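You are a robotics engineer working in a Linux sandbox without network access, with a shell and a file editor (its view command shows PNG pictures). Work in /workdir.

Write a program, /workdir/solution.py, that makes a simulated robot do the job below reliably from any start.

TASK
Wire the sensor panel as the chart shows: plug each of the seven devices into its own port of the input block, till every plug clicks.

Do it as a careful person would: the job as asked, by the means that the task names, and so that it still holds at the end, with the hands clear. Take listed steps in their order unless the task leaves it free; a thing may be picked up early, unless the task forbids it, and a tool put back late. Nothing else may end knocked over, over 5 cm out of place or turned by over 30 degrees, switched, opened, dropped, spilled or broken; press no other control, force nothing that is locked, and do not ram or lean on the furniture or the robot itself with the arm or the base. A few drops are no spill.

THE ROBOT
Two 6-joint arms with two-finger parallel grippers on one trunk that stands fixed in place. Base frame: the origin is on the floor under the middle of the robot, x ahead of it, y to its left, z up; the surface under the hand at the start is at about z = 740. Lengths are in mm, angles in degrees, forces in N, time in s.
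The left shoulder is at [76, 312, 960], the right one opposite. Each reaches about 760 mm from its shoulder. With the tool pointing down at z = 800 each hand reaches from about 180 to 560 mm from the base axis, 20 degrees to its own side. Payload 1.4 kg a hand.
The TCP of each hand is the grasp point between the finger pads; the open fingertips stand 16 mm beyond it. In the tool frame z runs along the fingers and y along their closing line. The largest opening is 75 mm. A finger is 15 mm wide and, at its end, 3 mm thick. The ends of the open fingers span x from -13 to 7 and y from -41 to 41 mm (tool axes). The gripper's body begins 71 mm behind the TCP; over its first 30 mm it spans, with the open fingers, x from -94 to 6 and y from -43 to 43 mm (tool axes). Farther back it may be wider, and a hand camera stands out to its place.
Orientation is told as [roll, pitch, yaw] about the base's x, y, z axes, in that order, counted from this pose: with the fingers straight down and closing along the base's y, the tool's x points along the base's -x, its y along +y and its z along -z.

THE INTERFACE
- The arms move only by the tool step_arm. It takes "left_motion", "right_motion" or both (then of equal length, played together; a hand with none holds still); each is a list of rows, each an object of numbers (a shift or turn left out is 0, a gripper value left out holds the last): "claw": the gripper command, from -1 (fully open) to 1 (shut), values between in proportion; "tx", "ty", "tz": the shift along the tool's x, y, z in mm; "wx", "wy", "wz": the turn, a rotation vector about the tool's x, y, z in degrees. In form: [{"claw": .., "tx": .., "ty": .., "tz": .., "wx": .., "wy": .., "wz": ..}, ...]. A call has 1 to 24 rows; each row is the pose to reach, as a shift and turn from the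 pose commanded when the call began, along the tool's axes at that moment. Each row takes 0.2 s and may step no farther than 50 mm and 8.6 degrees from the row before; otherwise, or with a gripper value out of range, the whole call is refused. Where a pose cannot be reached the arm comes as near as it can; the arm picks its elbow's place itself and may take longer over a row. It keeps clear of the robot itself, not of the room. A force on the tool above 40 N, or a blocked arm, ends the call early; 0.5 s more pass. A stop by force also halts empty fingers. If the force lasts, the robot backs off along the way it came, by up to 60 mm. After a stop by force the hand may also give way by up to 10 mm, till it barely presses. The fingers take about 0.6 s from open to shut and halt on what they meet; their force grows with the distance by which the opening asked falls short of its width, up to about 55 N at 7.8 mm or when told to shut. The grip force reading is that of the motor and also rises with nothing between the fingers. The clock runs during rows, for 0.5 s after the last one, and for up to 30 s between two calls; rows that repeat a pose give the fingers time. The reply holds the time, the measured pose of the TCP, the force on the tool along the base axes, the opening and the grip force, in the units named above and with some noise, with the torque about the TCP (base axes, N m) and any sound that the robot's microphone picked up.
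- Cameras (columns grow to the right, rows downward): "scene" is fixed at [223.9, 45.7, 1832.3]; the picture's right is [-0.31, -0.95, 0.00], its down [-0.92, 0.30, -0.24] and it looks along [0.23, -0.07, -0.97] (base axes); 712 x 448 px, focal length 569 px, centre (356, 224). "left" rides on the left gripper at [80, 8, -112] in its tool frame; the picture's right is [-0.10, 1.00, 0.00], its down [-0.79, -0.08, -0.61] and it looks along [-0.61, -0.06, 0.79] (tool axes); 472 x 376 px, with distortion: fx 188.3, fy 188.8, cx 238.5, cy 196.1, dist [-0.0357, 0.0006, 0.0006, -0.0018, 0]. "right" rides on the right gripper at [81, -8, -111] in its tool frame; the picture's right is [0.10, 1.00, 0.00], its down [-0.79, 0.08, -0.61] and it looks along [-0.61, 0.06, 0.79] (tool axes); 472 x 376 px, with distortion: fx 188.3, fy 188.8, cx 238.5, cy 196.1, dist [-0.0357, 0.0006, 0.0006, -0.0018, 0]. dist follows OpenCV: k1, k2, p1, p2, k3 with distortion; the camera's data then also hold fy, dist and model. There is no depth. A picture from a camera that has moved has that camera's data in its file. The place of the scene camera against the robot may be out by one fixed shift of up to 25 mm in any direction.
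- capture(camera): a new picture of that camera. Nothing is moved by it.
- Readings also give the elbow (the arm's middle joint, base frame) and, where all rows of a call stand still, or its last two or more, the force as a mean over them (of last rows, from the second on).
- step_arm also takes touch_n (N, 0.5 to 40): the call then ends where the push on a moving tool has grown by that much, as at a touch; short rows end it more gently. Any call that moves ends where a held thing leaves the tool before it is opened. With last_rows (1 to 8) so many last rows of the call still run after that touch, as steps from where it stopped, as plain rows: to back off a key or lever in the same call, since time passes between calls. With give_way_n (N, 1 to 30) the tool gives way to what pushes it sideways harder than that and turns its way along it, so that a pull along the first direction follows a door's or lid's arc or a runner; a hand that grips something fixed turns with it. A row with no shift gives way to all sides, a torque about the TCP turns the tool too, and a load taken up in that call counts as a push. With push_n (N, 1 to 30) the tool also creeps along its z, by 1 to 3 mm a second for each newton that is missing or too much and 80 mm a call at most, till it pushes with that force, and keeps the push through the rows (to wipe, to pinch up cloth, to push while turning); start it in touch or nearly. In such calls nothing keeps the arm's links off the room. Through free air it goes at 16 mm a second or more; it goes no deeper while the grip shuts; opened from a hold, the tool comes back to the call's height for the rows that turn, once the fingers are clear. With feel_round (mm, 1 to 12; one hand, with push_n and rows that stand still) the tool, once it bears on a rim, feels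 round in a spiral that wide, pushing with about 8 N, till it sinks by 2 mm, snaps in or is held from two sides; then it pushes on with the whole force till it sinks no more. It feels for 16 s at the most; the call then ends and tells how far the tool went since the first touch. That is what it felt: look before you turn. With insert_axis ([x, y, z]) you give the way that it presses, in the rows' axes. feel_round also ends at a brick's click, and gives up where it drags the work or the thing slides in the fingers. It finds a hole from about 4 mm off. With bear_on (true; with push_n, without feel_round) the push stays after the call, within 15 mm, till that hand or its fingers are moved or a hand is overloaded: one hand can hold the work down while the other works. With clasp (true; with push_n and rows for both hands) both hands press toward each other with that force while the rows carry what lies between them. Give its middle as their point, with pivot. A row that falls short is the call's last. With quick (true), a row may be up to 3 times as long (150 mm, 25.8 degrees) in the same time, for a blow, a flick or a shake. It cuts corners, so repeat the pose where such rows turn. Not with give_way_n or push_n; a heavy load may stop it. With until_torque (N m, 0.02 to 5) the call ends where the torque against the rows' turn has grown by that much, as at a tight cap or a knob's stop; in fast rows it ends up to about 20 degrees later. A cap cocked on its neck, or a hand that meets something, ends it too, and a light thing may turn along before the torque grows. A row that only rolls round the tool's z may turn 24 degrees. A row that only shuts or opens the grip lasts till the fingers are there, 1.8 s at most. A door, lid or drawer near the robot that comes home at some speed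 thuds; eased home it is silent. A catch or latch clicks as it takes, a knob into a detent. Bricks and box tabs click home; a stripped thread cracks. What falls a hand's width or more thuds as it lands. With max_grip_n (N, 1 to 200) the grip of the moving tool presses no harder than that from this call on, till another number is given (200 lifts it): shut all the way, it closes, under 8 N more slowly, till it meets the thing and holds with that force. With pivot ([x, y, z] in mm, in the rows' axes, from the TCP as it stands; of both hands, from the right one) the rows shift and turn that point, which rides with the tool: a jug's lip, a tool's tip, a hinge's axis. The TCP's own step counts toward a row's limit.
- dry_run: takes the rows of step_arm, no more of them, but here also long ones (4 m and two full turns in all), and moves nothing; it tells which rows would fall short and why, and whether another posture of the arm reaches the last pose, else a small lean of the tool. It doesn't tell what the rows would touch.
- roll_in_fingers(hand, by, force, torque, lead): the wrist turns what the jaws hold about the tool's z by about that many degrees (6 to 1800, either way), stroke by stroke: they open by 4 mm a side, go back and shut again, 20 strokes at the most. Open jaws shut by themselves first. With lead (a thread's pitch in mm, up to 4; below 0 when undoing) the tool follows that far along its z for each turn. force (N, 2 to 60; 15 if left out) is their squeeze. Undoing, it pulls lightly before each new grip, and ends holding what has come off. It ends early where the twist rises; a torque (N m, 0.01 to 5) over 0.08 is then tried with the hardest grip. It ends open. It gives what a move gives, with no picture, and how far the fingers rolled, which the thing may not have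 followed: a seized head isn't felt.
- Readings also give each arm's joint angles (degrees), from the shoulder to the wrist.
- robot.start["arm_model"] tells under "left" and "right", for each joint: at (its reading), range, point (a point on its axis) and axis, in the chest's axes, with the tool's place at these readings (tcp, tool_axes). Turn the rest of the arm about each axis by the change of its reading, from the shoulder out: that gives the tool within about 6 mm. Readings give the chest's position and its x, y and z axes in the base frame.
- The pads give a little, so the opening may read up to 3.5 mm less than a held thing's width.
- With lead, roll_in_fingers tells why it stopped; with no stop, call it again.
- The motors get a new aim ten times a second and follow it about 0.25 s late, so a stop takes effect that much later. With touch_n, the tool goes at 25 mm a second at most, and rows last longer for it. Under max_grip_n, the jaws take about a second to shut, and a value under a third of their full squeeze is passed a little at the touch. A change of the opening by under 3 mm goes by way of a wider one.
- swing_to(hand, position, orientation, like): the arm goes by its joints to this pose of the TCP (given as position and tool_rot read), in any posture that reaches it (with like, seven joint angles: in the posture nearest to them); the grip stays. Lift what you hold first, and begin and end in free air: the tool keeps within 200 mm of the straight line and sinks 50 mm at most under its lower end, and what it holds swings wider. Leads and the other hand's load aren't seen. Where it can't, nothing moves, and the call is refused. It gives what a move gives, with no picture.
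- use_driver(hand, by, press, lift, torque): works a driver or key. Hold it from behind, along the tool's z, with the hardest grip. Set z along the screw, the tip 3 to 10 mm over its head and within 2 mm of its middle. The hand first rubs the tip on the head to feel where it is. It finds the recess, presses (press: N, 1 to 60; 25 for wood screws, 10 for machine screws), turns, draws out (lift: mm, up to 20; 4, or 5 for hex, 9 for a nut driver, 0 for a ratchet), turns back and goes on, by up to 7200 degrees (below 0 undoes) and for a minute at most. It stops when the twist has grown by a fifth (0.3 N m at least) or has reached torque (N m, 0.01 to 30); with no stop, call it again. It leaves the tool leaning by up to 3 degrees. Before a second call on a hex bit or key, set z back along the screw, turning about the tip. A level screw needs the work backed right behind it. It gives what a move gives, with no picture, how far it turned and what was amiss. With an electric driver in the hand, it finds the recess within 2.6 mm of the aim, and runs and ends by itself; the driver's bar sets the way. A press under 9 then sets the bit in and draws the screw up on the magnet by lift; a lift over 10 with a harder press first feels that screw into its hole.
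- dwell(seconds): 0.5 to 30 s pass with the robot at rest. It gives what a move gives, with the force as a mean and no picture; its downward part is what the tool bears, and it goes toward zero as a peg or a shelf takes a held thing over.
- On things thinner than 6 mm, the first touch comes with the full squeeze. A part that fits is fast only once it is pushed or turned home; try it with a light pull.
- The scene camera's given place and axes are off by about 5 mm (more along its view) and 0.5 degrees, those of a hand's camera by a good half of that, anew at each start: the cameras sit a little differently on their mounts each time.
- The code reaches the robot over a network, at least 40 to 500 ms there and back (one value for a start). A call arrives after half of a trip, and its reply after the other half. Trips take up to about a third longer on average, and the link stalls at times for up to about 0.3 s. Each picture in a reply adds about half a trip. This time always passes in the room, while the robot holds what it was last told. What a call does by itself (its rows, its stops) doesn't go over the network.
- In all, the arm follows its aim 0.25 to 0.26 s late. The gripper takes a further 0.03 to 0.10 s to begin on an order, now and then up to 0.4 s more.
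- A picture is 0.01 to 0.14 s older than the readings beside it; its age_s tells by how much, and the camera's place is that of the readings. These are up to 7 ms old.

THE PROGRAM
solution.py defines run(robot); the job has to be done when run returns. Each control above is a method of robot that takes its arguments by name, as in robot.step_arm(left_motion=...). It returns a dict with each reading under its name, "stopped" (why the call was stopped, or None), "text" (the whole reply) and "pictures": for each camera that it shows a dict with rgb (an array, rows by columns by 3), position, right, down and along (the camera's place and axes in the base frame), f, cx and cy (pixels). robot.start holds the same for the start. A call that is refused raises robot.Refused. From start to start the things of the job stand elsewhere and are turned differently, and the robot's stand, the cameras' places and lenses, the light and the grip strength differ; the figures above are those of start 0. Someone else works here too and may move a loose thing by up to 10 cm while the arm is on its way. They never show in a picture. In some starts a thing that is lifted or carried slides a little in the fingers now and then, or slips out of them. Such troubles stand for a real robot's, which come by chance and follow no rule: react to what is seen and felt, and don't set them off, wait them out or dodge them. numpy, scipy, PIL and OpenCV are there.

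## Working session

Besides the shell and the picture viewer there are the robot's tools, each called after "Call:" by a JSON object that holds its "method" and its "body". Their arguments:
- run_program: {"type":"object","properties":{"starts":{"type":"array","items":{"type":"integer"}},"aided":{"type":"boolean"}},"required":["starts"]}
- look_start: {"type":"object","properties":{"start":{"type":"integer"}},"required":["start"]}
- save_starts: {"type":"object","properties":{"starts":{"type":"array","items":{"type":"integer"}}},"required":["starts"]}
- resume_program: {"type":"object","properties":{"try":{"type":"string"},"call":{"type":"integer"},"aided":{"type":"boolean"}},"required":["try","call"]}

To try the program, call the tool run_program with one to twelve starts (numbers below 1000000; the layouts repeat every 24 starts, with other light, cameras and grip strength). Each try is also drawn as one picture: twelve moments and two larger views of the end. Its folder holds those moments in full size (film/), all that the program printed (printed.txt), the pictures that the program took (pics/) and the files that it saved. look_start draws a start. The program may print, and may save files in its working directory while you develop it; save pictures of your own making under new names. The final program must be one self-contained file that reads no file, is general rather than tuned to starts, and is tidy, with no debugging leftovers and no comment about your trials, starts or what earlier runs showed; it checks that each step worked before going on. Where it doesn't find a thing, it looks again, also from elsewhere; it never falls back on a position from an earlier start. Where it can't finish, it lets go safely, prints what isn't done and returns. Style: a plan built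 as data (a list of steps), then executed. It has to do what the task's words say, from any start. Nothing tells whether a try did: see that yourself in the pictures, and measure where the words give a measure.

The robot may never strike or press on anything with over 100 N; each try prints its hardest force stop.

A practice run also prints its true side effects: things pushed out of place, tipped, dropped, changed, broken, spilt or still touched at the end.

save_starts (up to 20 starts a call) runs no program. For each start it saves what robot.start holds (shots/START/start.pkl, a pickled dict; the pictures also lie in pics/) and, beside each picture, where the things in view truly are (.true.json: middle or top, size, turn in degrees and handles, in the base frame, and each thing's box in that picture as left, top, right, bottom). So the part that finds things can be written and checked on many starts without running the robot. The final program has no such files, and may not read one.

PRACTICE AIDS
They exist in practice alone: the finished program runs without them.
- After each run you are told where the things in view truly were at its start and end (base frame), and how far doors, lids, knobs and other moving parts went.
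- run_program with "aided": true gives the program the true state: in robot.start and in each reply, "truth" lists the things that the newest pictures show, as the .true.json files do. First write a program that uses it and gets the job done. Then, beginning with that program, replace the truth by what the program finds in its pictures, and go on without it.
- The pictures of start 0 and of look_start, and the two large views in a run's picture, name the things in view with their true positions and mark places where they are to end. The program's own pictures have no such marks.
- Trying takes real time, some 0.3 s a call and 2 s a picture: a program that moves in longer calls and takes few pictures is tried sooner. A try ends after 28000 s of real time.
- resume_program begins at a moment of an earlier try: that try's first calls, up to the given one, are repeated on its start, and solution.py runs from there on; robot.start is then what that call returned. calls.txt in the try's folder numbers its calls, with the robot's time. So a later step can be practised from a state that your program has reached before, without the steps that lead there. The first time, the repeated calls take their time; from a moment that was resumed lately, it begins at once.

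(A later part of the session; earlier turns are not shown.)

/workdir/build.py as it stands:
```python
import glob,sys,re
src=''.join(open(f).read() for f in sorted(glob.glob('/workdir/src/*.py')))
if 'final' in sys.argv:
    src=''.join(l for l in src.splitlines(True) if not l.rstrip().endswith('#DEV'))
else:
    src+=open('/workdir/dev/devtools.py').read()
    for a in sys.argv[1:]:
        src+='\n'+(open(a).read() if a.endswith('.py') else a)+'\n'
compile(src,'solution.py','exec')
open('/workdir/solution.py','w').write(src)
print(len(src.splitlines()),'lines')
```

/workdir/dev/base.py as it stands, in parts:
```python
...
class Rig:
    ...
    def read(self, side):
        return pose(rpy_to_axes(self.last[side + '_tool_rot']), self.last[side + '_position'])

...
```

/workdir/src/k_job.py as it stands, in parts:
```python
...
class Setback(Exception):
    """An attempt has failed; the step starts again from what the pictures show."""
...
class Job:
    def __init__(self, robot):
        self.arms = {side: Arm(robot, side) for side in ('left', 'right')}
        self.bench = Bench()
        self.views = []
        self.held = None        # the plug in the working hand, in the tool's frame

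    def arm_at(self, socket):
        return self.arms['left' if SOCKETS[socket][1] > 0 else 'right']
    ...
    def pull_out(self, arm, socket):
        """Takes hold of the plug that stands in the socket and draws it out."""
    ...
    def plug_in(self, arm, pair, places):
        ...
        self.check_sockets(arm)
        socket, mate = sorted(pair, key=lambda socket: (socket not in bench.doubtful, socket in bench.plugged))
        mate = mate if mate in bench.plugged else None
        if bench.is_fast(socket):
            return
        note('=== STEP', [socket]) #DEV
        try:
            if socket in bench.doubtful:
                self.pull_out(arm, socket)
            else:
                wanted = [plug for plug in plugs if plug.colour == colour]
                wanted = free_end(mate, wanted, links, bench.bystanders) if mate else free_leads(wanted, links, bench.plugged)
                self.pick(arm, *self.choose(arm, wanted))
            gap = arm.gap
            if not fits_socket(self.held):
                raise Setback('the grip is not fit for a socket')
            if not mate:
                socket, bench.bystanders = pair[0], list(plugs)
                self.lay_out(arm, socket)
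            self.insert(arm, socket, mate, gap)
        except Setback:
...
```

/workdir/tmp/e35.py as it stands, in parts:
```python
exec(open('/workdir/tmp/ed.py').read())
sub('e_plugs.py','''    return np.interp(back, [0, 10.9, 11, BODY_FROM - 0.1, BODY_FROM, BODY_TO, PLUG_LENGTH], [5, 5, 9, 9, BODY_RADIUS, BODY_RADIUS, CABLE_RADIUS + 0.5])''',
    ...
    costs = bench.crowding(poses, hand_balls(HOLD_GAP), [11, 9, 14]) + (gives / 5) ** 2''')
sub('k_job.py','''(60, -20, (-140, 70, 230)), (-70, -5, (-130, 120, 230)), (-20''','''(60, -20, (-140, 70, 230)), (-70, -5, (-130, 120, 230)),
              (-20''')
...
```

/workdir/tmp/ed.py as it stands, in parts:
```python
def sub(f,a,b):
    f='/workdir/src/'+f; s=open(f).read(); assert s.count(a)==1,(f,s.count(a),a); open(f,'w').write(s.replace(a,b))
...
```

```bash
cd /workdir && cat src/0_head.py src/1_job_data.py src/h_bench.py src/i_planning.py
```

```text
"""Wires the sensor panel: each of the seven devices to its own port of the input block.

Each arm serves its own side of the panel. The hand's camera fits the panel's outline, which tells where the hand truly
is. For each plug the hand looks over the table, takes the plug at a slant, sets it upright on its socket, feels for the
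mouth and pushes till it clicks. If an attempt fails, the lead is laid down and the step begins anew from fresh pictures.

Lengths are in mm, angles in degrees, forces in N. Places are in the panel's frame unless said otherwise.
"""
import functools
import itertools
import math
from dataclasses import dataclass, replace

import cv2
import numpy as np
from scipy.spatial import cKDTree
from scipy.spatial.distance import cdist
from scipy.spatial.transform import Rotation

# The chart's rows: device, port. Far ports come first, so that the hand never has to reach past a plugged lead.
WIRING = [('NETWORK', 'NET'), ('SUPPLY', '24 V'), ('BIN B', '1'), ('VACUUM', '2'), ('BIN A', '3'), ('BIN C', '5'), ('NEST', '6')]

LATCHING, UNLATCHING = 'snap', 'pop'        # what the microphone tells
TABLE_Z, TABLE_HALF_WIDTH, MAX_GAP = 740.0, 545.0, 75.0
AHEAD = 460.0       # the panel is first looked for so far ahead of the robot


# ---------------------------------------------------------------- what stands in the way

SEATED_DEPTH = 11.0
NOWHERE = [0, 0, -500]      # keeps a set of obstacles from being empty


def colour_of(socket):
    return {**DEVICES, **PORTS}[socket][2]


def standing(socket):
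    return Plug(colour_of(socket), SOCKETS[socket] - SEATED_DEPTH * UP, -UP)


def arch(a, b):
    """The likely course of a cable from plug a to plug b."""
    s = np.linspace(0, 1, 40)[:, None]
    ends = a.at(PLUG_LENGTH), b.at(PLUG_LENGTH)
    curves = [(1 - s) ** 3 * ends[0] + 3 * (1 - s) ** 2 * s * (ends[0] - pull * a.axis) + 3 * (1 - s) * s ** 2 * (ends[1] - pull * b.axis)
              + s ** 3 * ends[1] for pull in range(20, 200, 15)]
    return min(curves, key=lambda curve: abs(np.linalg.norm(np.diff(curve, axis=0), axis=1).sum() - CABLE_LENGTH))


def is_restless(plug):
    """A lead that lies nearer than the panel and points past it has nothing to stop it if it is brushed."""
    x, y, _ = plug.at(30)
    return x < -PLATE[0] and plug.axis[1] * y < 0


class Bench:
    """The table as last seen: the panel, the plugs and cables, and tall things such as the chart."""

    CELL = 4.0
    XS, YS = np.arange(-320, 400, CELL), np.arange(-600, 601, CELL)
    CELLS = grid(XS, YS, [0]).reshape(len(XS), len(YS), 3)
    ON_PANEL = (np.abs(CELLS[..., :2]) < np.add(PLATE, 12)).all(2)

    def __init__(self):
        self.plugged, self.doubtful = [], set()     # sockets with a plug in them; those whose plug has to be set anew
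        self.arches = {}        # the cable between each pair of joined sockets
        self.loose = {1: [], -1: []}        # plugs lying on the left and on the right
        self.bystanders = []        # plugs as they lay before the present lead was lifted
        self.forget_tries()
        self.seen_bare = np.zeros(self.ON_PANEL.shape, bool)
        self.note_table([])
        self.arrange()

    def forget_tries(self):
        self.failed_grips, self.tried_places = [], np.zeros((0, 3))

    def is_fast(self, socket):
        return socket in self.plugged and socket not in self.doubtful

    def vacate(self, socket):
        self.plugged.remove(socket)
        self.doubtful.discard(socket)
        self.arches = {pair: curve for pair, curve in self.arches.items() if socket not in pair}
        self.arrange()

    def note_table(self, views):
        """Whatever is beyond the panel and has never shown the table's blue counts as a tall thing."""
        for view in views:
            uv = view.project(self.CELLS)
            self.seen_bare |= (sample(view.channel['yellow'], uv) < view.table_tone / 2) & view.shows(uv)
        bare = cv2.morphologyEx(self.seen_bare.astype(np.uint8), cv2.MORPH_OPEN, np.ones((2, 2)), borderValue=0)
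        self.top = cv2.morphologyEx(bare | self.ON_PANEL, cv2.MORPH_CLOSE, np.ones((9, 9))) > 0
        tall = (~self.top & (self.CELLS[..., 0] > PLATE[0] + 45)).astype(np.uint8)
        self.from_tall = self.CELL * (cv2.distanceTransform(1 - tall, cv2.DIST_L2, 5) - cv2.distanceTransform(tall, cv2.DIST_L2, 5))
        self.from_edge = self.CELL * cv2.distanceTransform((self.top & ~self.ON_PANEL).astype(np.uint8), cv2.DIST_L2, 5)

    def lookup(self, plan, points):
        return sample(plan, (points[..., 1::-1] - [self.YS[0], self.XS[0]]) / self.CELL)

    def arrange(self, but=None, vacant=None):
        """Gathers the obstacles, leaving out a loose plug or the one in a socket, with its cable."""
        def tree(parts):
            return cKDTree(np.vstack([NOWHERE, *parts]))
        backs, loose = np.arange(6, 50, 5.0), [plug for plug in self.loose[1] + self.loose[-1] if plug is not but]
        arches = [curve for pair, curve in self.arches.items() if vacant not in pair]
        cables = np.vstack([NOWHERE, *[plug.cable for plug in loose], *arches])
        if but is not None:
            cables = cables[cdist(cables, but.cable[:22]).min(1) > 7]
        self.fixed = tree([standing(socket).at(backs) for socket in self.plugged if socket != vacant]
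                          + [centre - 7 * UP for centre in [*SOCKETS.values(), CAP]])
        self.movable, self.bendable = tree([plug.at(backs) for plug in loose]), tree([cables])
        self.restless = tree([part for plug in loose if is_restless(plug) for part in (plug.at(backs), plug.cable)])

    def lift(self, plug):
        """Forgets a plug that the hand has taken, with the rest of its lead."""
        for side, plugs in self.loose.items():
            self.loose[side] = [other for other in plugs
                                if other is not plug and np.linalg.norm(other.at(PLUG_LENGTH) - plug.cable[-1]) > 8]
        self.arrange()

    def room(self, poses, balls):
        """For each pose of these balls: their distance from fixed things, from loose plugs and from cables (up to 20 mm)."""
        poses, nearest = np.array(poses), np.full((3, len(poses)), 20.0)
        for radius in np.unique(balls[:, 3]):
            some = balls[balls[:, 3] == radius, :3]
            points = (some @ poses[:, :3, :3].transpose(0, 2, 1) + poses[:, None, :3, 3]).reshape(-1, 3)
            fingertip = np.tile((some[:, 2] > 0) & (radius == 0), len(poses))      # these may graze
            fixed, movable, bendable = (tree.query(points, distance_upper_bound=radius + 29)[0]
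                                        for tree in (self.fixed, self.movable, self.bendable))
            from_tall = self.lookup(self.from_tall, points)
            fixed = np.min([np.minimum(points[:, 2], PANEL.distance(points)) + 6 * fingertip, fixed - 8.5 + 3 * fingertip,
                            np.maximum(from_tall, (points[:, 2] - 70 + 2 * from_tall) / 2.2) - 6,
                            TABLE_HALF_WIDTH - np.abs(points[:, 1])], 0)
            distances = np.array([fixed, movable - 8, bendable - CABLE_RADIUS]) - radius
            nearest = np.minimum(nearest, distances.reshape(3, len(poses), -1).min(2))
        return nearest.T

    def crowding(self, poses, balls, margins):
        """For each pose a cost that grows as the balls come nearer than the margins; about 10 at a touch."""
        short = np.maximum(1 - self.room(poses, balls) / margins, 0)
        return (np.minimum(short, [99, 2, 1.5]) ** 2) @ [16.0, 5.0, 1.5]


# ---------------------------------------------------------------- choosing grips and ways

OPEN_GAP, NARROW_GAP, HOLD_GAP, RELEASE_GAP = 32.0, 24.0, 14.0, 28.0
GRIP_BACK = 34.0        # the pads go so far behind a plug's tip
SLOPES = [59, 63, 67, 72, 77, 83]       # of the fingers to the table; at less, the gripper's body meets it
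PUSH_LEAN = 57.0        # a plug that leans more in the fingers is turned to this, lest the camera meet the panel
LIGHT_GRIP, TOUCH, RUB, WIGGLE, PUSH, HARD_PUSH = 1.0, 3.5, 2.0, 4.0, 20.0, 28.0      # forces
ABOVE_PLUG, ABOVE_SOCKET = 45.0, 22.0
RETREATS = [(35, 15), (28, 0), (25, 35), (15, 20), (0, 40)]       # back and up, from a plug in a socket
TETHER, CARRY_HEIGHT = 210.0, 190.0     # for the tail of a plug whose lead is plugged in at the other end
HANG_RADIUS, HANG_HEIGHT = 250.0, 345.0      # of a lead's free end about the socket of its other end


@dataclass
class Grip:
    plug: Plug              # for a grip on the cable: a plug in line with the cable at that place
    back: float             # how far behind the plug's tip the pads are
    tool: np.ndarray
    gap: float = OPEN_GAP
    cost: float = 0.0
    way: object = None #DEV


def moved(plug, T):
    return Plug(plug.colour, placed(T, plug.tip), T[:3, :3] @ plug.axis, plug.score)


def laden_balls(held):
    backs = np.arange(5, PLUG_LENGTH, 8)
    return np.vstack([hand_balls(HOLD_GAP), np.c_[held.at(backs), plug_radius(backs) - 3]])


def fingertip_height(T, gap):
    balls = hand_balls(round(gap))
    return placed(T, balls[balls[:, 2] > 12, :3])[:, 2].min()


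def grip_on(plug, back, lean, roll, skew, gap):
    """`lean` lies between fingers and plug, with the camera on the nose's side; `roll` is about the plug, `skew` across it."""
    closing = rot(plug.axis, roll) @ unit(np.cross(plug.axis, UP))
    over = np.cross(closing, plug.axis)
    c, s = math.cos(math.radians(lean)), math.sin(math.radians(lean))
    R = rot(over, skew) @ np.stack([s * plug.axis + c * over, closing, c * plug.axis - s * over], 1)
    lowest = fingertip_height(pose(R, plug.at(back) - R @ PAD), gap)
    return Grip(plug, back, pose(R, plug.at(back) - min(lowest, 2.5) * over - R @ PAD), gap, (min(lowest, 0) / 1.5) ** 2)


def lean_of(held):
    """The angle between the fingers and the held plug; below zero if the camera is on the cable's side."""
    return math.degrees(math.atan2(held.axis[0], held.axis[2]))


def back_of(held):
    """How far behind the held plug's tip the pads are."""
    return (held.tip - PAD) @ held.axis


def swivelled(held, lean):
    """The held plug, turned between the pads."""
    axis = rot([0, 1, 0], lean) @ UP
    return Plug(held.colour, held.at(back_of(held)) + back_of(held) * axis, axis)


def fits_socket(held):
    """Whether the pads are on the plug's body, and the fingers at an angle that leaves them room at a socket."""
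    return BODY_FROM + 4 < back_of(held) < BODY_TO + 3 and 35 < lean_of(held) < 82


def low_grips(plug):
    """Grips that leave the hand clear of the panel when the plug points down."""
    for slope, roll, skew, gap in grid(SLOPES, [0, -8, 8], [0, -10, 10], [OPEN_GAP, NARROW_GAP]):
        lean = slope + rise_of(plug.axis)
        if 45 < lean < 80:
            grip = grip_on(plug, GRIP_BACK, lean, roll, skew, gap)
            grip.cost += (max(lean - PUSH_LEAN, 0) / 7) ** 2 + (roll / 7) ** 2 + (skew / 7) ** 2
            grip.cost += 2 * (gap < OPEN_GAP) + (rise_of(plug.axis) / 20) ** 2
            grip.way = np.array([lean, roll, skew, gap]).round() #DEV
            yield grip


def top_grips(plug, back=GRIP_BACK, gaps=(OPEN_GAP, NARROW_GAP, 20.0), turned=0, cost=12.0):
    """Grips from above. They need little room, but serve only to lay the plug elsewhere."""
    for slope, roll, skew, gap in grid([70, 85, 100, 120], [0, -15, 15, -35, 35], [0, -20, 20], gaps):
        grip = grip_on(plug, back, slope + rise_of(plug.axis) * (-1 if turned else 1), roll, turned + skew, gap)
        grip.cost += cost + ((slope - 80) / 22) ** 2 + (roll / 12) ** 2 + (skew / 14) ** 2 + (OPEN_GAP - gap) / 5
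        grip.way = np.array([slope, roll, turned + skew, gap, back]).round() #DEV
        yield grip


def turned_grips(plug):
    """Grips from above for a plug that points away from the robot."""
    return top_grips(plug, turned=180, cost=15.0)


def cable_grips(plug):
    """Grips on the cable, where it lies on the table."""
    for i, turned in itertools.product(range(2, min(len(plug.cable) - 2, 20), 3), (0, 180)):
        back, axis = PLUG_LENGTH + CABLE_STEP * i, unit(plug.cable[i - 2] - plug.cable[i + 2])
        if plug.cable[i, 2] < 12 and PANEL.distance(plug.cable[i:i + 1])[0] > 10:
            yield from top_grips(Plug(plug.colour, plug.cable[i] + back * axis, axis), back, [NARROW_GAP], turned, 24 + i / 2)


def best_grip(arm, bench, grips, limit):
    """The cheapest of these grips that the arm reaches and that costs less than the limit, or None."""
    grips, best = [grip for grip in grips if grip.cost < limit], None
    for gap in {grip.gap for grip in grips}:
        some = [grip for grip in grips if grip.gap == gap]
        costs = np.max([bench.crowding([shifted(grip.tool, height * UP) for grip in some], hand_balls(opening), [5, 6, 4])
                        for height, opening in ((0, gap), (0, HOLD_GAP + 4), (20, gap))], 0)
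        beside = bench.bendable.query([placed(grip.tool, PAD + [[0, -10, 0], [0, 10, 0]]) for grip in some])[0].min(1)
        for grip, cost in zip(some, costs + 6 * ramp(-beside, -13, -7)):      # a cable beside the plug might be pinched with it
            tried = np.reshape([apart(T, grip.tool) for T in bench.failed_grips], (-1, 2))
            grip.cost += cost + (np.exp(-(tried[:, 0] / 14) ** 2) * (2 + 5 * np.exp(-(tried[:, 1] / 20) ** 2))).sum()
    for grip in sorted(grips, key=lambda grip: grip.cost)[:70]:
        if grip.cost > limit:
            break
        q = arm.joints_for(grip.tool, arm.rest)
        if q is not None:
            grip.cost += (max(60 - q[2], 0) / 12) ** 2
            if grip.cost < limit and arm.joints_for(shifted(grip.tool, ABOVE_PLUG * UP), q) is not None:
                best, limit = grip, grip.cost
    return best


def open_spots(arm, here):
    """Where a free lead's plug, now here, might be laid: middles, headings, costs, and from where the lead is dragged to them."""
    x, y, pointing = grid(np.arange(-130, 100, 32), np.arange(230, 431, 33), [200, 230, 260]).T
    middles = np.c_[x, arm.sign * y, 0 * x]
    costs = ((pointing - 240) / 60) ** 2 + ((y - 280) / 120) ** 2 + np.linalg.norm((middles - here)[:, :2], axis=1) / 50
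    return middles, arm.sign * pointing, costs, here


def tethered_spots(arm, socket, curls=(42,)):
    """The same for a lead whose cable arches from the socket to the table and curls on from there, best by 42 degrees."""
    bearing, curl = grid(np.arange(39, 160, 6), curls).T
    pointing = arm.sign * (bearing + curl)
    middles = SOCKETS[socket] + 130 * heading(arm.sign * bearing) + 61 * heading(pointing)
    costs = ((bearing - 87) / 35) ** 2 + ((curl - 42) / 12) ** 2
    return middles, pointing, costs, SOCKETS[socket] + HANG_RADIUS * unit(middles - SOCKETS[socket])


def relay_spots(arm):
    """The same for a lead that the other arm is to have: in front of the panel, on that arm's side."""
    x, y, pointing = grid([-175, -160, -145], np.arange(0, 181, 30), [230, 260]).T
    middles = np.c_[x, -arm.sign * y, 0 * x]
    return middles, arm.sign * pointing, ((y - 180) / 60) ** 2, middles


def free_places(arm, bench, held, spots, ways):
    """The held plug as it would lie at those spots where the table is free, best first. `ways` (slope, skew) are grips that need room."""
    middles, pointing, costs, origins = spots
    middles, axes = middles * [1, 1, 0] + REST_HEIGHT * UP, heading(pointing)
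    costs = costs + (np.maximum(middles[:, 0], 0) / 30) ** 2      # far off, the wrist can't bend to a plug that points back
    costs = costs + 8 * np.exp(-(cdist(middles, bench.tried_places) / 35) ** 2).sum(1)
    spine = middles[:, None] + np.array([-20, 0, 25, 50])[:, None] * axes[:, None]
    for spare, weight in ((bench.lookup(bench.from_edge, spine) - 10, 12), (bench.movable.query(spine)[0] - 12, 12),
                          (bench.bendable.query(spine)[0], 4)):
        costs = costs + weight * np.maximum(1 - spare.min(1) / 30, 0) ** 2
    trail = np.hstack([spine, np.linspace(middles, np.broadcast_to(origins, middles.shape) * [1, 1, 0] + REST_HEIGHT * UP, 6, axis=1)])
    costs = costs + 25 * np.maximum(1 - bench.restless.query(trail)[0].min(1) / 55, 0) ** 2
    costs = costs + 1.5 * (bench.bendable.query(trail[:, 5:])[0] < 15).sum(1)
    plugs = [Plug(held.colour, middle + GRIP_BACK * axis, axis) for middle, axis in zip(middles, axes)]
    tools = [[grip_on(plug, GRIP_BACK, slope, 0, skew, OPEN_GAP).tool for plug in plugs] for slope, skew in ways]
    costs = costs + np.max([bench.crowding(poses, hand_balls(NARROW_GAP), [12, 16, 4]) for poses in tools], 0)
    places = []
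    for index in np.argsort(costs):
        q = arm.joints_for(tools[0][index], arm.rest, margin=6.0)
        if q is not None and all(arm.joints_for(shifted(poses[index], 30 * UP), q, margin=6.0) is not None for poses in tools):
            places.append((costs[index] + (max(65 - q[2], 0) / 12) ** 2, plugs[index]))
        if len(places) == 25 or len(places) > 10 and costs[index] > min(places, key=lambda place: place[0])[0] + 6:
            break
    note('best place cost', round(min([place[0] for place in places] + [99]), 1)) #DEV
    return [plug for _, plug in sorted(places, key=lambda place: place[0])]


def lay_down_pose(arm, bench, held, spots):
    """The tool's pose that puts the held plug where it can be taken again, or None."""
    lean, back = lean_of(held), back_of(held)
    slope, skew = float(np.clip(lean % 180, 75, 100)), 180 * (lean < 0)
    for plug in free_places(arm, bench, held, spots, [(slope, skew), (70, 0)]):
        for height in (2, 10, 20, 35):
            T = shifted(grip_on(plug, back, slope, 0, skew, OPEN_GAP).tool, height * UP)
            if bench.room([T], hand_balls(OPEN_GAP))[0, 0] > 2 and arm.joints_for(T, arm.rest) is not None:
                note('place', plug.at(33).round(), round(bearing_of(plug.axis)), 0) #DEV
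                bench.tried_places = np.vstack([bench.tried_places, plug.at(GRIP_BACK)])
                return T
    return None


def hang_pose(arm, bench, held, socket):
    """The tool's pose that lets the lead's free end dangle beyond the place where it is to lie, or None."""
    for plug in free_places(arm, bench, held, tethered_spots(arm, socket), [(70, 0)]):
        for radius, give in itertools.product((HANG_RADIUS, HANG_RADIUS - 45), (0, -20, -40, -60)):
            over = SOCKETS[socket] + radius * unit((plug.at(GRIP_BACK) - SOCKETS[socket]) * [1, 1, 0])
            R = upright(held, -10 * arm.sign, over, give)[:3, :3]
            tail = over * [1, 1, 0] + [-25 + 0.3 * give, 0, HANG_HEIGHT]
            T = pose(R, tail - R @ held.at(PLUG_LENGTH))
            q = arm.joints_for(T, arm.rest, margin=12.0)
            sunk = None if q is None else arm.joints_for(shifted(T, -75 * UP), q, margin=8.0)
            if sunk is not None and min(arm.room(q), arm.room(sunk)) > 18:
                note('hang for', plug.at(33).round(), 'radius', radius, 'give', give, q.round()) #DEV
                return T
    return None


def upright(held, yaw, tip, give=0.0):
    """The tool's pose that points the held plug down at `tip`; `give` lowers the camera's side by so many degrees."""
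    R = tool_axes(yaw, 60)
    R = rot(R[:, 1], -give) @ Rotation.align_vectors([-UP], [R @ held.axis])[0].as_matrix() @ R
    return pose(R, tip - R @ held.tip)


def backed_off(T, yaw, back=35, up=15):
    return shifted(T, up * UP - back * heading(yaw))


def least_give(bench, held, yaw, mouth):
    """How far the held plug has to slant at the socket's mouth for the hand to keep clear of the panel, and the cost."""
    gives = np.array([0.0] if lean_of(held) < PUSH_LEAN + 5 else [0.0, -3, -6, -9, -12])
    poses = [upright(held, yaw, mouth - 5 * UP, give) for give in gives]
    costs = bench.crowding(poses, hand_balls(HOLD_GAP), [11, 9, 14]) + (gives / 5) ** 2
    return gives[costs.argmin()], costs.min()


def approaches(arm, bench, held, socket):
    """The ways (yaw, give) in which the hand can set the held plug into the socket and push it home, cheapest first."""
    mouth, seat, choices = SOCKETS[socket], standing(socket).tip, []
    turned = held if lean_of(held) < PUSH_LEAN + 5 else swivelled(held, PUSH_LEAN)
    for yaw in np.arange(-110, 111, 5.0):
        give, cost = least_give(bench, held, yaw, mouth)
        hover, pushed = upright(held, yaw, mouth + ABOVE_SOCKET * UP, give), upright(turned, yaw, seat, give=3)
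        q = arm.joints_for(pushed, arm.rest, margin=5.0)
        if q is not None and all(arm.joints_for(T, q) is not None for T in (hover, shifted(hover, -28 * UP))):
            leaving = [upright(turned, yaw, seat), backed_off(upright(turned, yaw, seat), yaw)]
            cost += bench.crowding([hover, pushed], hand_balls(HOLD_GAP), [9, 9, 14]).sum()
            cost += bench.crowding(leaving, hand_balls(RELEASE_GAP), [6, 6, 8]).max() + 4 * (arm.joints_for(leaving[1], q) is None)
            cost += (max(18 - arm.room(q + arm.bend(q, turned.tip, -PUSH * UP)), 0) / 5) ** 2
            choices.append((cost + ((yaw + 20 * arm.sign) / 60) ** 2, yaw, give))
    note('yaws', [(int(y), int(g), round(c, 1)) for c, y, g in sorted(choices)[:6]]) #DEV
    return [choice[1:] for choice in sorted(choices)]


def strain(tails, mate):
    """Prices the places of a plug's tail where its cable is taut, or so low and slack that it may wind round the mate."""
    span = np.linalg.norm(tails - standing(mate).at(PLUG_LENGTH), axis=1)
    return (np.maximum(span - TETHER, 0) / 10) ** 2 + (np.maximum(CARRY_HEIGHT - tails[:, 2], 0) / 60) ** 2


def route(arm, bench, goal, gap, held, mate):
    """Joint waypoints to the goal, or None: straight, or by way of a place over each end."""
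    balls = laden_balls(held) if held else hand_balls(max(gap or 0, 2 * round(arm.gap / 2)))

    def leg(A, B):
        poses = glide(A, B, 22, 10)
        pull = strain(np.array([placed(T, held.at(PLUG_LENGTH)) for T in poses]), mate) if mate else 0
        return apart(A, B)[0] / 60 + (bench.crowding(poses, balls, [14, 12, 16]) + pull).sum()

    def ways_out(T):
        back = unit(np.cross(UP, T[:3, 1]))
        places = [shifted(T, height * UP + aside) for height in (0, 40, 85, 130, 175) if T[2, 3] + height < 290 or not height
                  for aside in (np.zeros(3), 60 * back, [-70, 0, 0], [-140, 0, 0])]
        return [(leg(T, place), place) for place in places if arm.joints_for(place, arm.rest) is not None] or [(0, T)]

    def walk(stops):
        path = [arm.q]
        for A, B in zip(stops, stops[1:]):
            part = arm.straight(A, B, path[-1])
            if part is None:
                return None
            path += part
        return path[1:]

    if all(arm.joints_for(goal, q, margin=2.5) is None for q in (arm.rest, arm.q)):
        return None
    start = arm.tool()
    best_cost, best = leg(start, goal), walk([start, goal])
    if best and best_cost < apart(start, goal)[0] / 60 + 1.5:
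        return best
    best_cost = best_cost if best else math.inf
    pairs = [(a + b, apart(A, B)[0] / 60, A, B) for (a, A), (b, B) in itertools.product(ways_out(start), ways_out(goal))]
    for ends, length, A, B in sorted(pairs, key=lambda pair: pair[0] + pair[1])[:150]:
        if ends + length > best_cost:
            break
        cost = ends + leg(A, B)
        path = walk([start, A, B, goal]) if cost < best_cost - 0.3 else None
        if path:
            best_cost, best = cost, path
    note('route cost', round(best_cost, 1), 'length', round(apart(start, goal)[0] / 60, 1)) #DEV
    return best
```

```bash
cd /workdir && python3 - <<'E'
exec(open('/workdir/tmp/ed.py').read())
sub('i_planning.py', "(2 + 5 * np.exp(-(tried[:, 1] / 20) ** 2))", "(2 + 7 * np.exp(-(tried[:, 1] / 20) ** 2))")
sub('k_job.py', """                self.pull_out(arm, socket)
            else:""", """                self.pull_out(arm, socket)
                self.drawn.append(socket)
                if not mate and self.drawn.count(socket) % 2 == 0:
                    raise Setback('the lead has to lie another way')
            else:""")
sub('k_job.py', """        self.views = []
        self.held = None        # the plug in the working hand, in the tool's frame
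""", """        self.views = []
        self.held = None        # the plug in the working hand, in the tool's frame
        self.drawn = []         # the sockets out of which a plug has been drawn again
""")
E
diff -r src tmp/src_033; cat src/g_arm.py src/j_fitting.py
```

```text
diff -r src/i_planning.py tmp/src_033/i_planning.py
115c115
<             grip.cost += cost + (np.exp(-(tried[:, 0] / 14) ** 2) * (2 + 7 * np.exp(-(tried[:, 1] / 20) ** 2))).sum()
---
>             grip.cost += cost + (np.exp(-(tried[:, 0] / 14) ** 2) * (2 + 5 * np.exp(-(tried[:, 1] / 20) ** 2))).sum()
diff -r src/k_job.py tmp/src_033/k_job.py
68d67
<         self.drawn = []         # the sockets out of which a plug has been drawn again
368,370d366
<                 self.drawn.append(socket)
<                 if not mate and self.drawn.count(socket) % 2 == 0:
<                     raise Setback('the lead has to lie another way')


class Arm:
    """One arm. Its readings are off by degrees, so each picture of the panel teaches a model of where it truly is.

    Poses that go in and out of this class are true ones, in the panel's frame.
    """

    LINK_MASS = np.array([1.5, 1.0, 0.45, 0.35, 0.8])
    YIELD = np.degrees(1 / np.array([80, 80, 80, 40, 10, 10]))      # degrees per N m
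    BEAM_FRONT, BEAM_Z = 174.0, 850.0       # the beam that carries the arms, in the base frame
    IDLE_FRICTION = np.array([0.42, 0.33, 0.38, 0.68, 0.72, 0.78])      # degrees by which an unloaded joint trails its aim
    # Prior spread of the model: the panel's place; each joint's offset, flex under load and play; the camera's mount.
    SPREAD = np.r_[25, 25, 8, 0.008, 0.008, 0.08, np.radians([1, 1.5, 1.5, 3, 3, 3]), np.radians([0.01, 0.15, 0.3, 0.8, 0.8, 0.01]),
                   np.radians([0.15] * 6), [1.5] * 3, [0.005] * 3]

    def __init__(self, robot, side):
        self.robot, self.side, self.sign = robot, side, 1 if side == 'left' else -1
        self.chain = Chain(robot.start, side)
        self.base = pose(np.eye(3), [-AHEAD, 0, -TABLE_Z])      # the robot's base in the panel's frame
        self.model, self.sightings, self.drift = np.zeros(len(self.SPREAD)), [], np.zeros(6)
        self.sag, self.stickiness = np.zeros(6), np.ones(6)
        self.table_level = 120.0
        self.aim, self.aim_is_sure, self.heard = None, False, set()
        self.take(robot.start)
        self.rest = np.array([0.0, 20, 115, 60, 90, 0])
        self.told_mount = self.mount = inv(self.reading) @ View(robot.start['pictures'][side]).told

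    def listen(self, reply):
        self.heard |= {sound for sound in (LATCHING, UNLATCHING) if sound in reply['text']}

    def take(self, reply):
        self.listen(reply)
        turn = Rotation.from_euler('xyz', reply[self.side + '_tool_rot'], degrees=True).as_matrix()
        self.reading = pose(turn @ DOWN_POSE, reply[self.side + '_position'])
        self.aim = self.reading if self.aim is None else self.aim
        self.gap = reply[self.side + '_finger_gap']
        self.joints = list(reply[self.side + '_joint angles'])
        self.q = self.chain.solve(self.reading, np.array(self.joints)[Chain.JOINTS], 0)[0]
        self.trail = self.chain.solve(self.aim, self.q, 0)[0] - self.q

    # ---- where the hand truly is

    def load(self, q):
        """Rough torque of the arm's weight on each joint."""
        F, P, A = self.chain.forward(q)
        lever = np.array([(P[1] + P[2]) / 2, (P[2] + P[3]) / 2, (P[3] + P[4]) / 2, P[4], 0.7 * P[5] + 0.3 * F[:3, 3]]) - P[:, None]
        reach = lever[..., 0] * A[:, None, 1] - lever[..., 1] * A[:, None, 0]
        return np.triu(reach, -1) @ self.LINK_MASS * 9.81e-3

    def camera(self, q, play, with_jacobian=False):
        m, load = self.model, self.load(q)
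        F, P, A = self.chain.forward(q + np.degrees(m[6:12] + m[12:18] * load + m[18:24] * play))
        B = nudged(np.eye(4), m[:6]) @ self.base
        C = B @ F @ self.mount @ nudged(np.eye(4), m[24:])
        if not with_jacobian:
            return C
        A, R, eye, zero = A @ B[:3, :3].T, C[:3, :3], np.eye(3), np.zeros((3, 3))
        joints = np.vstack([np.cross(A, C[:3, 3] - placed(B, P)).T, A.T])
        return C, np.hstack([np.block([[eye, np.cross(eye, C[:3, 3] - m[:3]).T], [zero, eye]]),
                             joints, joints * load, joints * play, np.block([[R, zero], [zero, R]])])

    def learn(self, T, information):
        covariance = 0.4 * np.linalg.inv(information + 1e-6 * np.eye(6)) + np.diag([0.5] * 3 + [0.003] * 3) ** 2
        self.sightings.append((self.q, self.play(), T, np.linalg.inv(covariance)))
        for _ in range(4 if len(self.sightings) < 4 else 1):
            H = np.diag(self.SPREAD ** -2.0)
            g = -H @ self.model
            for q, play, seen, weight in self.sightings[:8] + self.sightings[8:][-60:]:
                C, J = self.camera(q, play, True)
                error = difference(C, seen)
                weight = weight / (1 + (len(self.sightings) > 3) * (error @ weight @ error) / 25)
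                H, g = H + J.T @ weight @ J, g + J.T @ weight @ error
            self.model = self.model + np.linalg.solve(H, g)

    def play(self):
        return np.clip(self.trail / 0.5, -1, 1)

    def tool(self, q=None):
        camera = self.camera(self.q, self.play()) if q is None else self.camera(q, np.zeros(6))
        return nudged(camera, self.drift) @ inv(self.mount)

    def joints_for(self, T, q=None, margin=4.0):
        """Joint readings that put the tool at T, or None."""
        q = self.q if q is None else q
        for allowed in (30, 5, 1):
            q, miss = self.chain.solve(self.chain.forward(q)[0] @ inv(self.tool(q)) @ T, q, margin)
            if miss > allowed:
                return None
        return q if self.room(q) > min(0, self.room(self.q) - 1) else None

    def room(self, q):
        """How far elbow and wrist are from the table's side, where a wall may be, and the hand from the beam and the upper arm."""
        F, P, _ = self.chain.forward(q)
        wall = TABLE_HALF_WIDTH - (np.abs(placed(self.base, P[2:])[:, 1]) + [60, 47, 47, 47]).max()
        balls = hand_balls(0)[hand_balls(0)[:, 3] > 0]
        points, upper_arm = placed(F, balls[:, :3]), unit(P[2] - P[1])
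        beam = np.hypot(np.maximum(points[:, 0] - self.BEAM_FRONT, 0), np.maximum(np.abs(points[:, 2] - self.BEAM_Z) - 17, 0))
        link = np.linalg.norm(points - P[1] - np.maximum((points - P[1]) @ upper_arm, 0)[:, None] * upper_arm, axis=1) - 47
        return min(wall, (np.minimum(beam, link) - balls[:, 3]).min())

    # ---- looking

    def snapshot(self):
        reply = self.robot.capture(camera=self.side)
        self.listen(reply)
        view = View(reply['pictures'][self.side])
        view.blind = view.cover(hand_silhouette(self.gap), 2, self.mount)
        view.table_level = self.table_level = view.table_level or self.table_level
        q = self.chain.solve(view.told @ inv(self.told_mount), self.q, 0)[0]
        self.q, self.trail = q, self.trail + self.q - q
        return view

    def look(self, without=()):
        """A picture with the true pose of its camera; `without` names sockets that are plugged."""
        view = self.snapshot()
        expected = self.camera(self.q, self.play())
        if len(self.sightings) < 4:
            T, share, information = lock_on_panel(view, expected, without)
        else:
            spread = (3, 0.015) if len(self.sightings) < 8 else (1.2, 0.005)
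            T, share, information = PANEL.track(view, expected, [5, 4, 3, 2, 2], spread, without)
            if 0 < share < 0.5:
                wider = PANEL.track(view, expected, [12, 10, 8, 6, 4, 3, 2, 2], (6, 0.03), without)
                T, share, information = wider if wider[1] > share + 0.15 else (T, share, information)
        view.locked, self.drift = share > (0.6 if len(self.sightings) < 4 else 0.42), np.zeros(6)
        if view.locked:
            self.learn(T, information)
            self.drift = difference(self.camera(self.q, self.play()), T)
        view.T = nudged(self.camera(self.q, self.play()), self.drift)
        note(f'look {self.side} share {share:.2f} surprise', difference(expected, T) * [1, 1, 1, 57.3, 57.3, 57.3]); keep(self, view) #DEV
        return view

    def find_fingers(self, views):
        """Corrects the camera's mount from pictures of the open fingers. Tells whether they were seen."""
        outline, fits = finger_outline(self.gap), []
        for view in views:
            view.blind = np.zeros_like(view.blind)
            fits.append(outline.track(view, self.told_mount, [9, 8, 6, 5, 4, 3, 2, 2], (3, 0.004)))
        offsets = [difference(self.told_mount, T) for T, share, _ in fits if share > 0.6]
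        note('fingers', [(round(f[1], 2), difference(self.told_mount, f[0])[:3]) for f in fits]) #DEV
        if offsets:
            self.mount = nudged(self.told_mount, np.median(offsets, 0))
        return bool(offsets)

    # ---- moving

    def confirm_aim(self):
        """Rows count from the robot's commanded pose, which no reading tells. A swing to where the hand is sets it."""
        angles = Rotation.from_matrix(self.reading[:3, :3] @ DOWN_POSE).as_euler('xyz', degrees=True)
        try:
            reply = self.robot.swing_to(hand=self.side, position=self.reading[:3, 3].tolist(), orientation=angles.tolist(),
                                        like=self.joints)
        except self.robot.Refused:
            note('swing refused', _why()) #DEV
            return
        self.aim, self.aim_is_sure = self.reading, not reply['stopped']
        self.take(reply)

    def step(self, rows, options):
        """The reply to these rows, with 'cut' set if they were refused or did not run to their end."""
        try:
            reply = self.robot.step_arm(**{self.side + '_motion': rows}, **options)
        except self.robot.Refused:
            note('step refused', _why()) #DEV
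            return {**self.robot.dwell(seconds=0.5), 'cut': True}
        return {**reply, 'cut': bool(reply['stopped']) or 'out of reach' in reply['text']}

    def send(self, aims, gap=None, **options):
        """Plays the aims (poses as the robot reads them), split into rows of allowed length. Returns the last reply."""
        poses = [self.aim]
        for aim in aims:
            last, (mm, degrees) = poses[-1], apart(poses[-1], aim)
            parts = math.ceil(max(mm / 48, degrees / 8.3, 1e-6))
            poses += [between(last, aim, (i + 1) / parts) for i in range(parts)]
        for first in range(1, len(poses), 24):
            part = poses[first:first + 24]
            rows = [dict(zip(('tx', 'ty', 'tz', 'wx', 'wy', 'wz'), np.r_[D[:3, 3], np.degrees(rotvec(D[:3, :3]))].round(4).tolist()))
                    for D in inv(self.aim) @ np.array(part)]
            if gap is not None:
                rows = [{**row, 'claw': float(np.clip(1 - 2 * gap / MAX_GAP, -1, 1))} for row in rows]
            reply = self.step(rows, options)
            self.aim, self.aim_is_sure = (None, False) if reply['cut'] else (part[-1], self.aim_is_sure)
            self.take(reply)
            if reply['cut']:
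                break
        return reply

    def friction(self, q):
        """Degrees by which each joint trails a moving aim."""
        return self.stickiness * (self.IDLE_FRICTION + 0.16 * self.YIELD * np.abs(self.load(q)))

    def aim_at(self, q):
        return self.chain.forward(np.clip(q + self.sag, self.chain.low + 1, self.chain.high - 1))[0]

    def follow(self, path, gap=None, speed=1.0, free=True, pressing=None, **options):
        """Goes through the joint waypoints, each joint's aim leading by its friction.

        `free`: it ends in free air. `pressing`: a point of the tool and the force that it is to keep up.
        """
        if not self.aim_is_sure:
            self.confirm_aim()
        aims, before = [], self.q
        for q in path:
            step = q - before
            mm, degrees = apart(self.chain.forward(before)[0], self.chain.forward(q)[0])
            count = max(1, math.ceil(max(mm / 42, degrees / 7.5, np.abs(step).max() / 9) / speed))
            way = np.clip(step / 0.12, -1, 1)
            lead = way * self.friction(q) + (0 if pressing is None else self.bend(q, *pressing))
            aims += [self.aim_at(before + share * step + lead) for share in np.arange(1, count + 1) / count]
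            before = q
        reply = self.send(aims + aims[-1:], gap, **options)
        miss = np.clip(before - self.q, -1, 1)
        note('  follow', int(free), 'miss', before - self.q, 'way', way.round(), 'sag', self.sag, 'stick', self.stickiness, 'q', self.q.round(), 'F', reply[self.side + '_ft_force']); _dump(('move', dict(call=_DEV['calls'], side=self.side, free=free, cut=reply['cut'], q=self.q, goal=before, way=way, step=step, trail=self.trail, load=self.load(self.q), F=reply[self.side + '_ft_force']))) #DEV
        if free and not reply['cut']:
            self.sag = np.clip(0.9 * self.sag + 0.45 * miss, -1.5, 1.5)
            self.stickiness = np.clip(self.stickiness + 0.08 * miss * way, 0.6, 1.6)
        return reply

    def bend(self, q, point, force):
        """How far the joints' aims must lead for a `point` of the tool to press with this force: the joints are springs."""
        F, origins, axes = self.chain.forward(q)
        return self.YIELD * (np.cross(axes, placed(F, point) - origins) @ (self.base[:3, :3].T @ force)) / 1000

    def leaning(self, T, point, force):
        """The aim that holds the tool at T while its `point` presses with this force. One too far off counts as blocked."""
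        q = self.joints_for(T, margin=1.0)
        q = self.q if q is None else q
        bend = self.bend(q, point, force)
        lead = np.clip((q - self.q) / 0.5, -1, 1) * self.friction(q)
        aims = (self.aim_at(q + lead + share * bend) for share in np.arange(1, 0, -0.04))
        return next((aim for aim in aims if apart(aim, self.reading)[0] < 10 + 5 * max(np.linalg.norm(force), 20)), self.aim)

    def ease_to(self, aim, rows, **options):
        return self.send([between(self.aim, aim, share) for share in np.arange(1, rows + 1) / rows] + [aim] * 2, **options)

    def relax(self):
        return self.ease_to(self.aim_at(self.q), 3)

    def straight(self, A, B, q):
        """Joint waypoints along the straight line from A to B, or None."""
        path = []
        for T in glide(A, B, 40, 15):
            q = self.joints_for(T, q, margin=2.5)
            if q is None:
                return None
            path.append(q)
        return path

    def line(self, T, **options):
        """Goes straight to T. Tells whether the move ran to its end."""
        path = self.straight(self.tool(), T, self.q)
        if path is None: note('line unreachable') #DEV
        return path is not None and not self.follow(path, **options)['cut']

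    def settle(self, goal, point, allowed, tries):
        """Creeps up to the goal, until a point of the tool is off by less than `allowed` (ahead, sideways, up)."""
        across = unit(goal[:3, 1] * [1, 1, 0])
        for _ in range(tries):
            off = np.array([np.cross(across, UP), across, UP]) @ (placed(self.tool(), point) - placed(goal, point))
            note('settle', off) #DEV
            if (np.abs(off) < allowed).all():
                break
            self.line(goal, speed=0.3)

    def grip(self, gap, **options):
        return self.send([self.aim] * 3, gap, **options)


# ---------------------------------------------------------------- getting a plug into a socket

class Fitting:
    """A held plug at a socket. Places are told from the socket's mouth: ahead, sideways, up."""

    def __init__(self, arm, bench, held, yaw, socket):
        self.arm, self.bench, self.held, self.yaw, self.mouth = arm, bench, held, yaw, SOCKETS[socket]

    def look(self):
        self.arm.look(self.bench.plugged)

    def tip(self):
        return rot(UP, -self.yaw) @ (placed(self.arm.tool(), self.held.tip) - self.mouth)

    def tool_for(self, tip, give=0.0, lean=None):
        held = self.held if lean is None else swivelled(self.held, lean)
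        return upright(held, self.yaw, self.mouth + rot(UP, self.yaw) @ tip, give)

    def press_along(self, goal, speed, rub=0.0):
        self.arm.line(goal, speed=speed, free=False, pressing=(self.held.tip, rub * heading(self.yaw) - TOUCH * UP))
        self.look()

    def wiggle(self, goal, circling, force):
        """Presses down, and round in a circle, with these forces."""
        sides = [circling * min(step / 3, 1) * heading(self.yaw + 30 * step) for step in range(1, 16)] + [np.zeros(3)] * 2
        return self.arm.send([self.arm.leaning(goal, self.held.tip, side - force * UP) for side in sides])

    def find_mouth(self, give):
        """The camera can't tell well how far ahead the plug is. So its nose is set on the near rim and slid on till it drops in."""
        arm, drift = self.arm, -2 * math.sin(math.radians(self.yaw))        # a sweep across the arm's reach strays sideways
        for behind, aside, farthest in ((7, 0, 5), (5, 0, 8), (8, 1.2, 8), (4, -1.2, 8)):
            above = self.tool_for([-behind, aside, 6], give)
            arm.line(above, speed=0.3)
            self.look()
            arm.settle(above, self.held.tip, [2.5, 1.0, 2.5], 2)
            note('before', 'yaw', self.yaw, 'give', give, 'tip', self.tip()) #DEV
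            truth('before', arm, self.held) #DEV
            if np.linalg.norm(self.tip() - [-behind, aside, 6]) > 10:       # something holds the hand back
                break
            arm.line(shifted(above, -8 * UP), speed=0.08, free=False)
            _, sideways, rim = self.tip()
            self.press_along(self.tool_for([6, aside - drift - 0.7 * (sideways - aside), rim - 0.7], give), 0.015, RUB)
            ahead, sideways, height = self.tip()
            note('lowered tip', self.tip(), 'rim', rim.round(1)) #DEV
            truth('lowered', arm, self.held) #DEV
            sunk = min(rim - 2.3, -1.5)
            if -8 < ahead < 5.2 and abs(sideways) < 4 and -10.5 < height < sunk and (ahead > -2 or self.is_caught(give)):
                return True
            if -4 < ahead < farthest and abs(sideways) < 2.5 and sunk - 1 < height < min(rim - 0.7, 1.2) and self.unwedge(sunk):
                return True
            drift = float(np.clip(drift + 0.8 * (sideways - aside), -5, 5))
            self.withdraw()
        return False

    def unwedge(self, sunk):
        """A nose that sticks in the mouth tells how the plug truly leans. Rights the plug, and tells whether it then sinks."""
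        supposed, self.held = self.held, swivelled(self.held, self.told_lean())
        goal = self.tool_for([0, 0, self.tip()[2] - 1], least_give(self.bench, self.held, self.yaw, self.mouth)[0])
        self.arm.line(goal, speed=0.1, free=False, pressing=(self.held.tip, -TOUCH * UP))
        self.wiggle(goal, 1.5, 2 * TOUCH)
        self.look()
        note('stirred', self.tip(), round(lean_of(supposed)), round(lean_of(self.held))) #DEV
        ahead, sideways, height = self.tip()
        if math.hypot(ahead, sideways) < 4 and height < sunk:
            return True
        self.held = supposed
        return False

    def is_caught(self, give):
        """A nose that has dropped beside the socket, not into it, can be drawn back freely."""
        before = self.tip()
        self.press_along(self.tool_for(before - [7, 0, 0.7], give), 0.04, -0.7 * RUB)
        note('back test', before, self.tip()) #DEV
        back, _, down = before - self.tip()
        if back > 7.5 or down > 3.5:
            return False
        self.press_along(self.tool_for(before - [0, 0, 0.7], give), 0.1)
        return True

    def told_lean(self):
        """How the plug must lean in the fingers for its nose to be in the middle of the socket."""
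        T, back = self.arm.tool(), back_of(self.held)
        run = (self.mouth - placed(T, self.held.at(back)))[:2]
        x, _, z = [*run, -math.sqrt(max(back ** 2 - run @ run, 1))] @ T[:3, :3]
        return math.degrees(math.atan2(x, z))

    def is_borne(self):
        """Whether the plug is still between the pads, and its nose no deeper than the socket."""
        return self.arm.gap > 10 and self.tip()[2] > -14

    def stand_up(self, lean):
        """Raises the wrist while the socket holds the nose, so that the plug turns to this lean in a light grip.

        Tells whether the socket still bears the plug.
        """
        if not self.arm.aim_is_sure:
            self.arm.confirm_aim()
        self.arm.grip(0, max_grip_n=LIGHT_GRIP)
        behind, depth = 4.5, self.tip()[2] - 1
        for _ in range(3):
            self.press_along(self.tool_for([-behind, 0, depth], lean=lean), 0.15)
            self.held = swivelled(self.held, self.told_lean())
            note('stood up, lean', round(lean_of(self.held)), 'tip', self.tip(), 'gap', self.arm.gap) #DEV
            truth('stood', self.arm, self.held) #DEV
            if lean_of(self.held) < lean + 4 or not self.is_borne():
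                break
            behind += 0.6 * (lean_of(self.held) - lean)
        self.arm.grip(0, max_grip_n=200)
        return self.is_borne()

    def push(self, force, gives):
        """Pushes with the hand rocked to each of these angles, and wiggles, till the plug clicks. Tells whether it did."""
        arm = self.arm
        for give, wiggling in list(itertools.product(gives, (False, True)))[:-1]:
            if LATCHING in arm.heard or arm.gap <= 10 or self.tip()[2] < -25:
                break
            goal = self.tool_for([0, 0, self.tip()[2] - 3], give)
            reply = self.wiggle(goal, WIGGLE, PUSH) if wiggling else arm.ease_to(arm.leaning(goal, self.held.tip, -force * UP), 8)
            note('pressed', give, wiggling, 'F', _DEV['last'][arm.side + '_ft_force'], 'tip', self.tip(), LATCHING in arm.heard) #DEV
            truth('pressed', arm, self.held, True) #DEV
            if reply['cut']:
                break
        arm.relax()
        return LATCHING in arm.heard

    def push_home(self):
        """A plug only latches upright, and how it leans in the fingers is known to a few degrees at best."""
        surprise = self.told_lean() - lean_of(self.held)
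        self.held = swivelled(self.held, lean_of(self.held) + surprise - np.clip(surprise, -7, 1))
        note('lean', round(lean_of(self.held)), 'surprise', round(surprise)) #DEV
        if lean_of(self.held) > PUSH_LEAN + 6 and not self.stand_up(PUSH_LEAN - 2):
            return False
        return self.push(PUSH, [1, 6]) or self.is_borne() and self.stand_up(PUSH_LEAN - 9) and self.push(HARD_PUSH, [3, 9, 15, -3])

    def withdraw(self):
        """Draws the plug clear of the socket, pulling harder while it sticks. Tells whether it came out."""
        arm, heard = self.arm, set(self.arm.heard)
        for pull in (3, 10, 16, 22, 28):
            higher = self.tip() - np.clip(self.tip(), [-3, -3, -6], [3, 3, -6])
            arm.ease_to(arm.leaning(self.tool_for(higher, 3), self.held.tip, pull * UP), 5)
            note('pulled', pull, self.tip()) #DEV
            if self.tip()[2] > 2:
                break
        clear = self.tip()[2] > 2
        if clear:
            arm.line(self.tool_for([0, 0, ABOVE_SOCKET]), speed=0.3, free=False)
        else:
            arm.relax()
        arm.heard = heard
        return clear
```

```bash
cd /workdir && python3 build.py "CALL_LIMIT=1500" && python3 -m py_compile solution.py && cp -r src tmp/src_035
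```

```text
2123 lines
```

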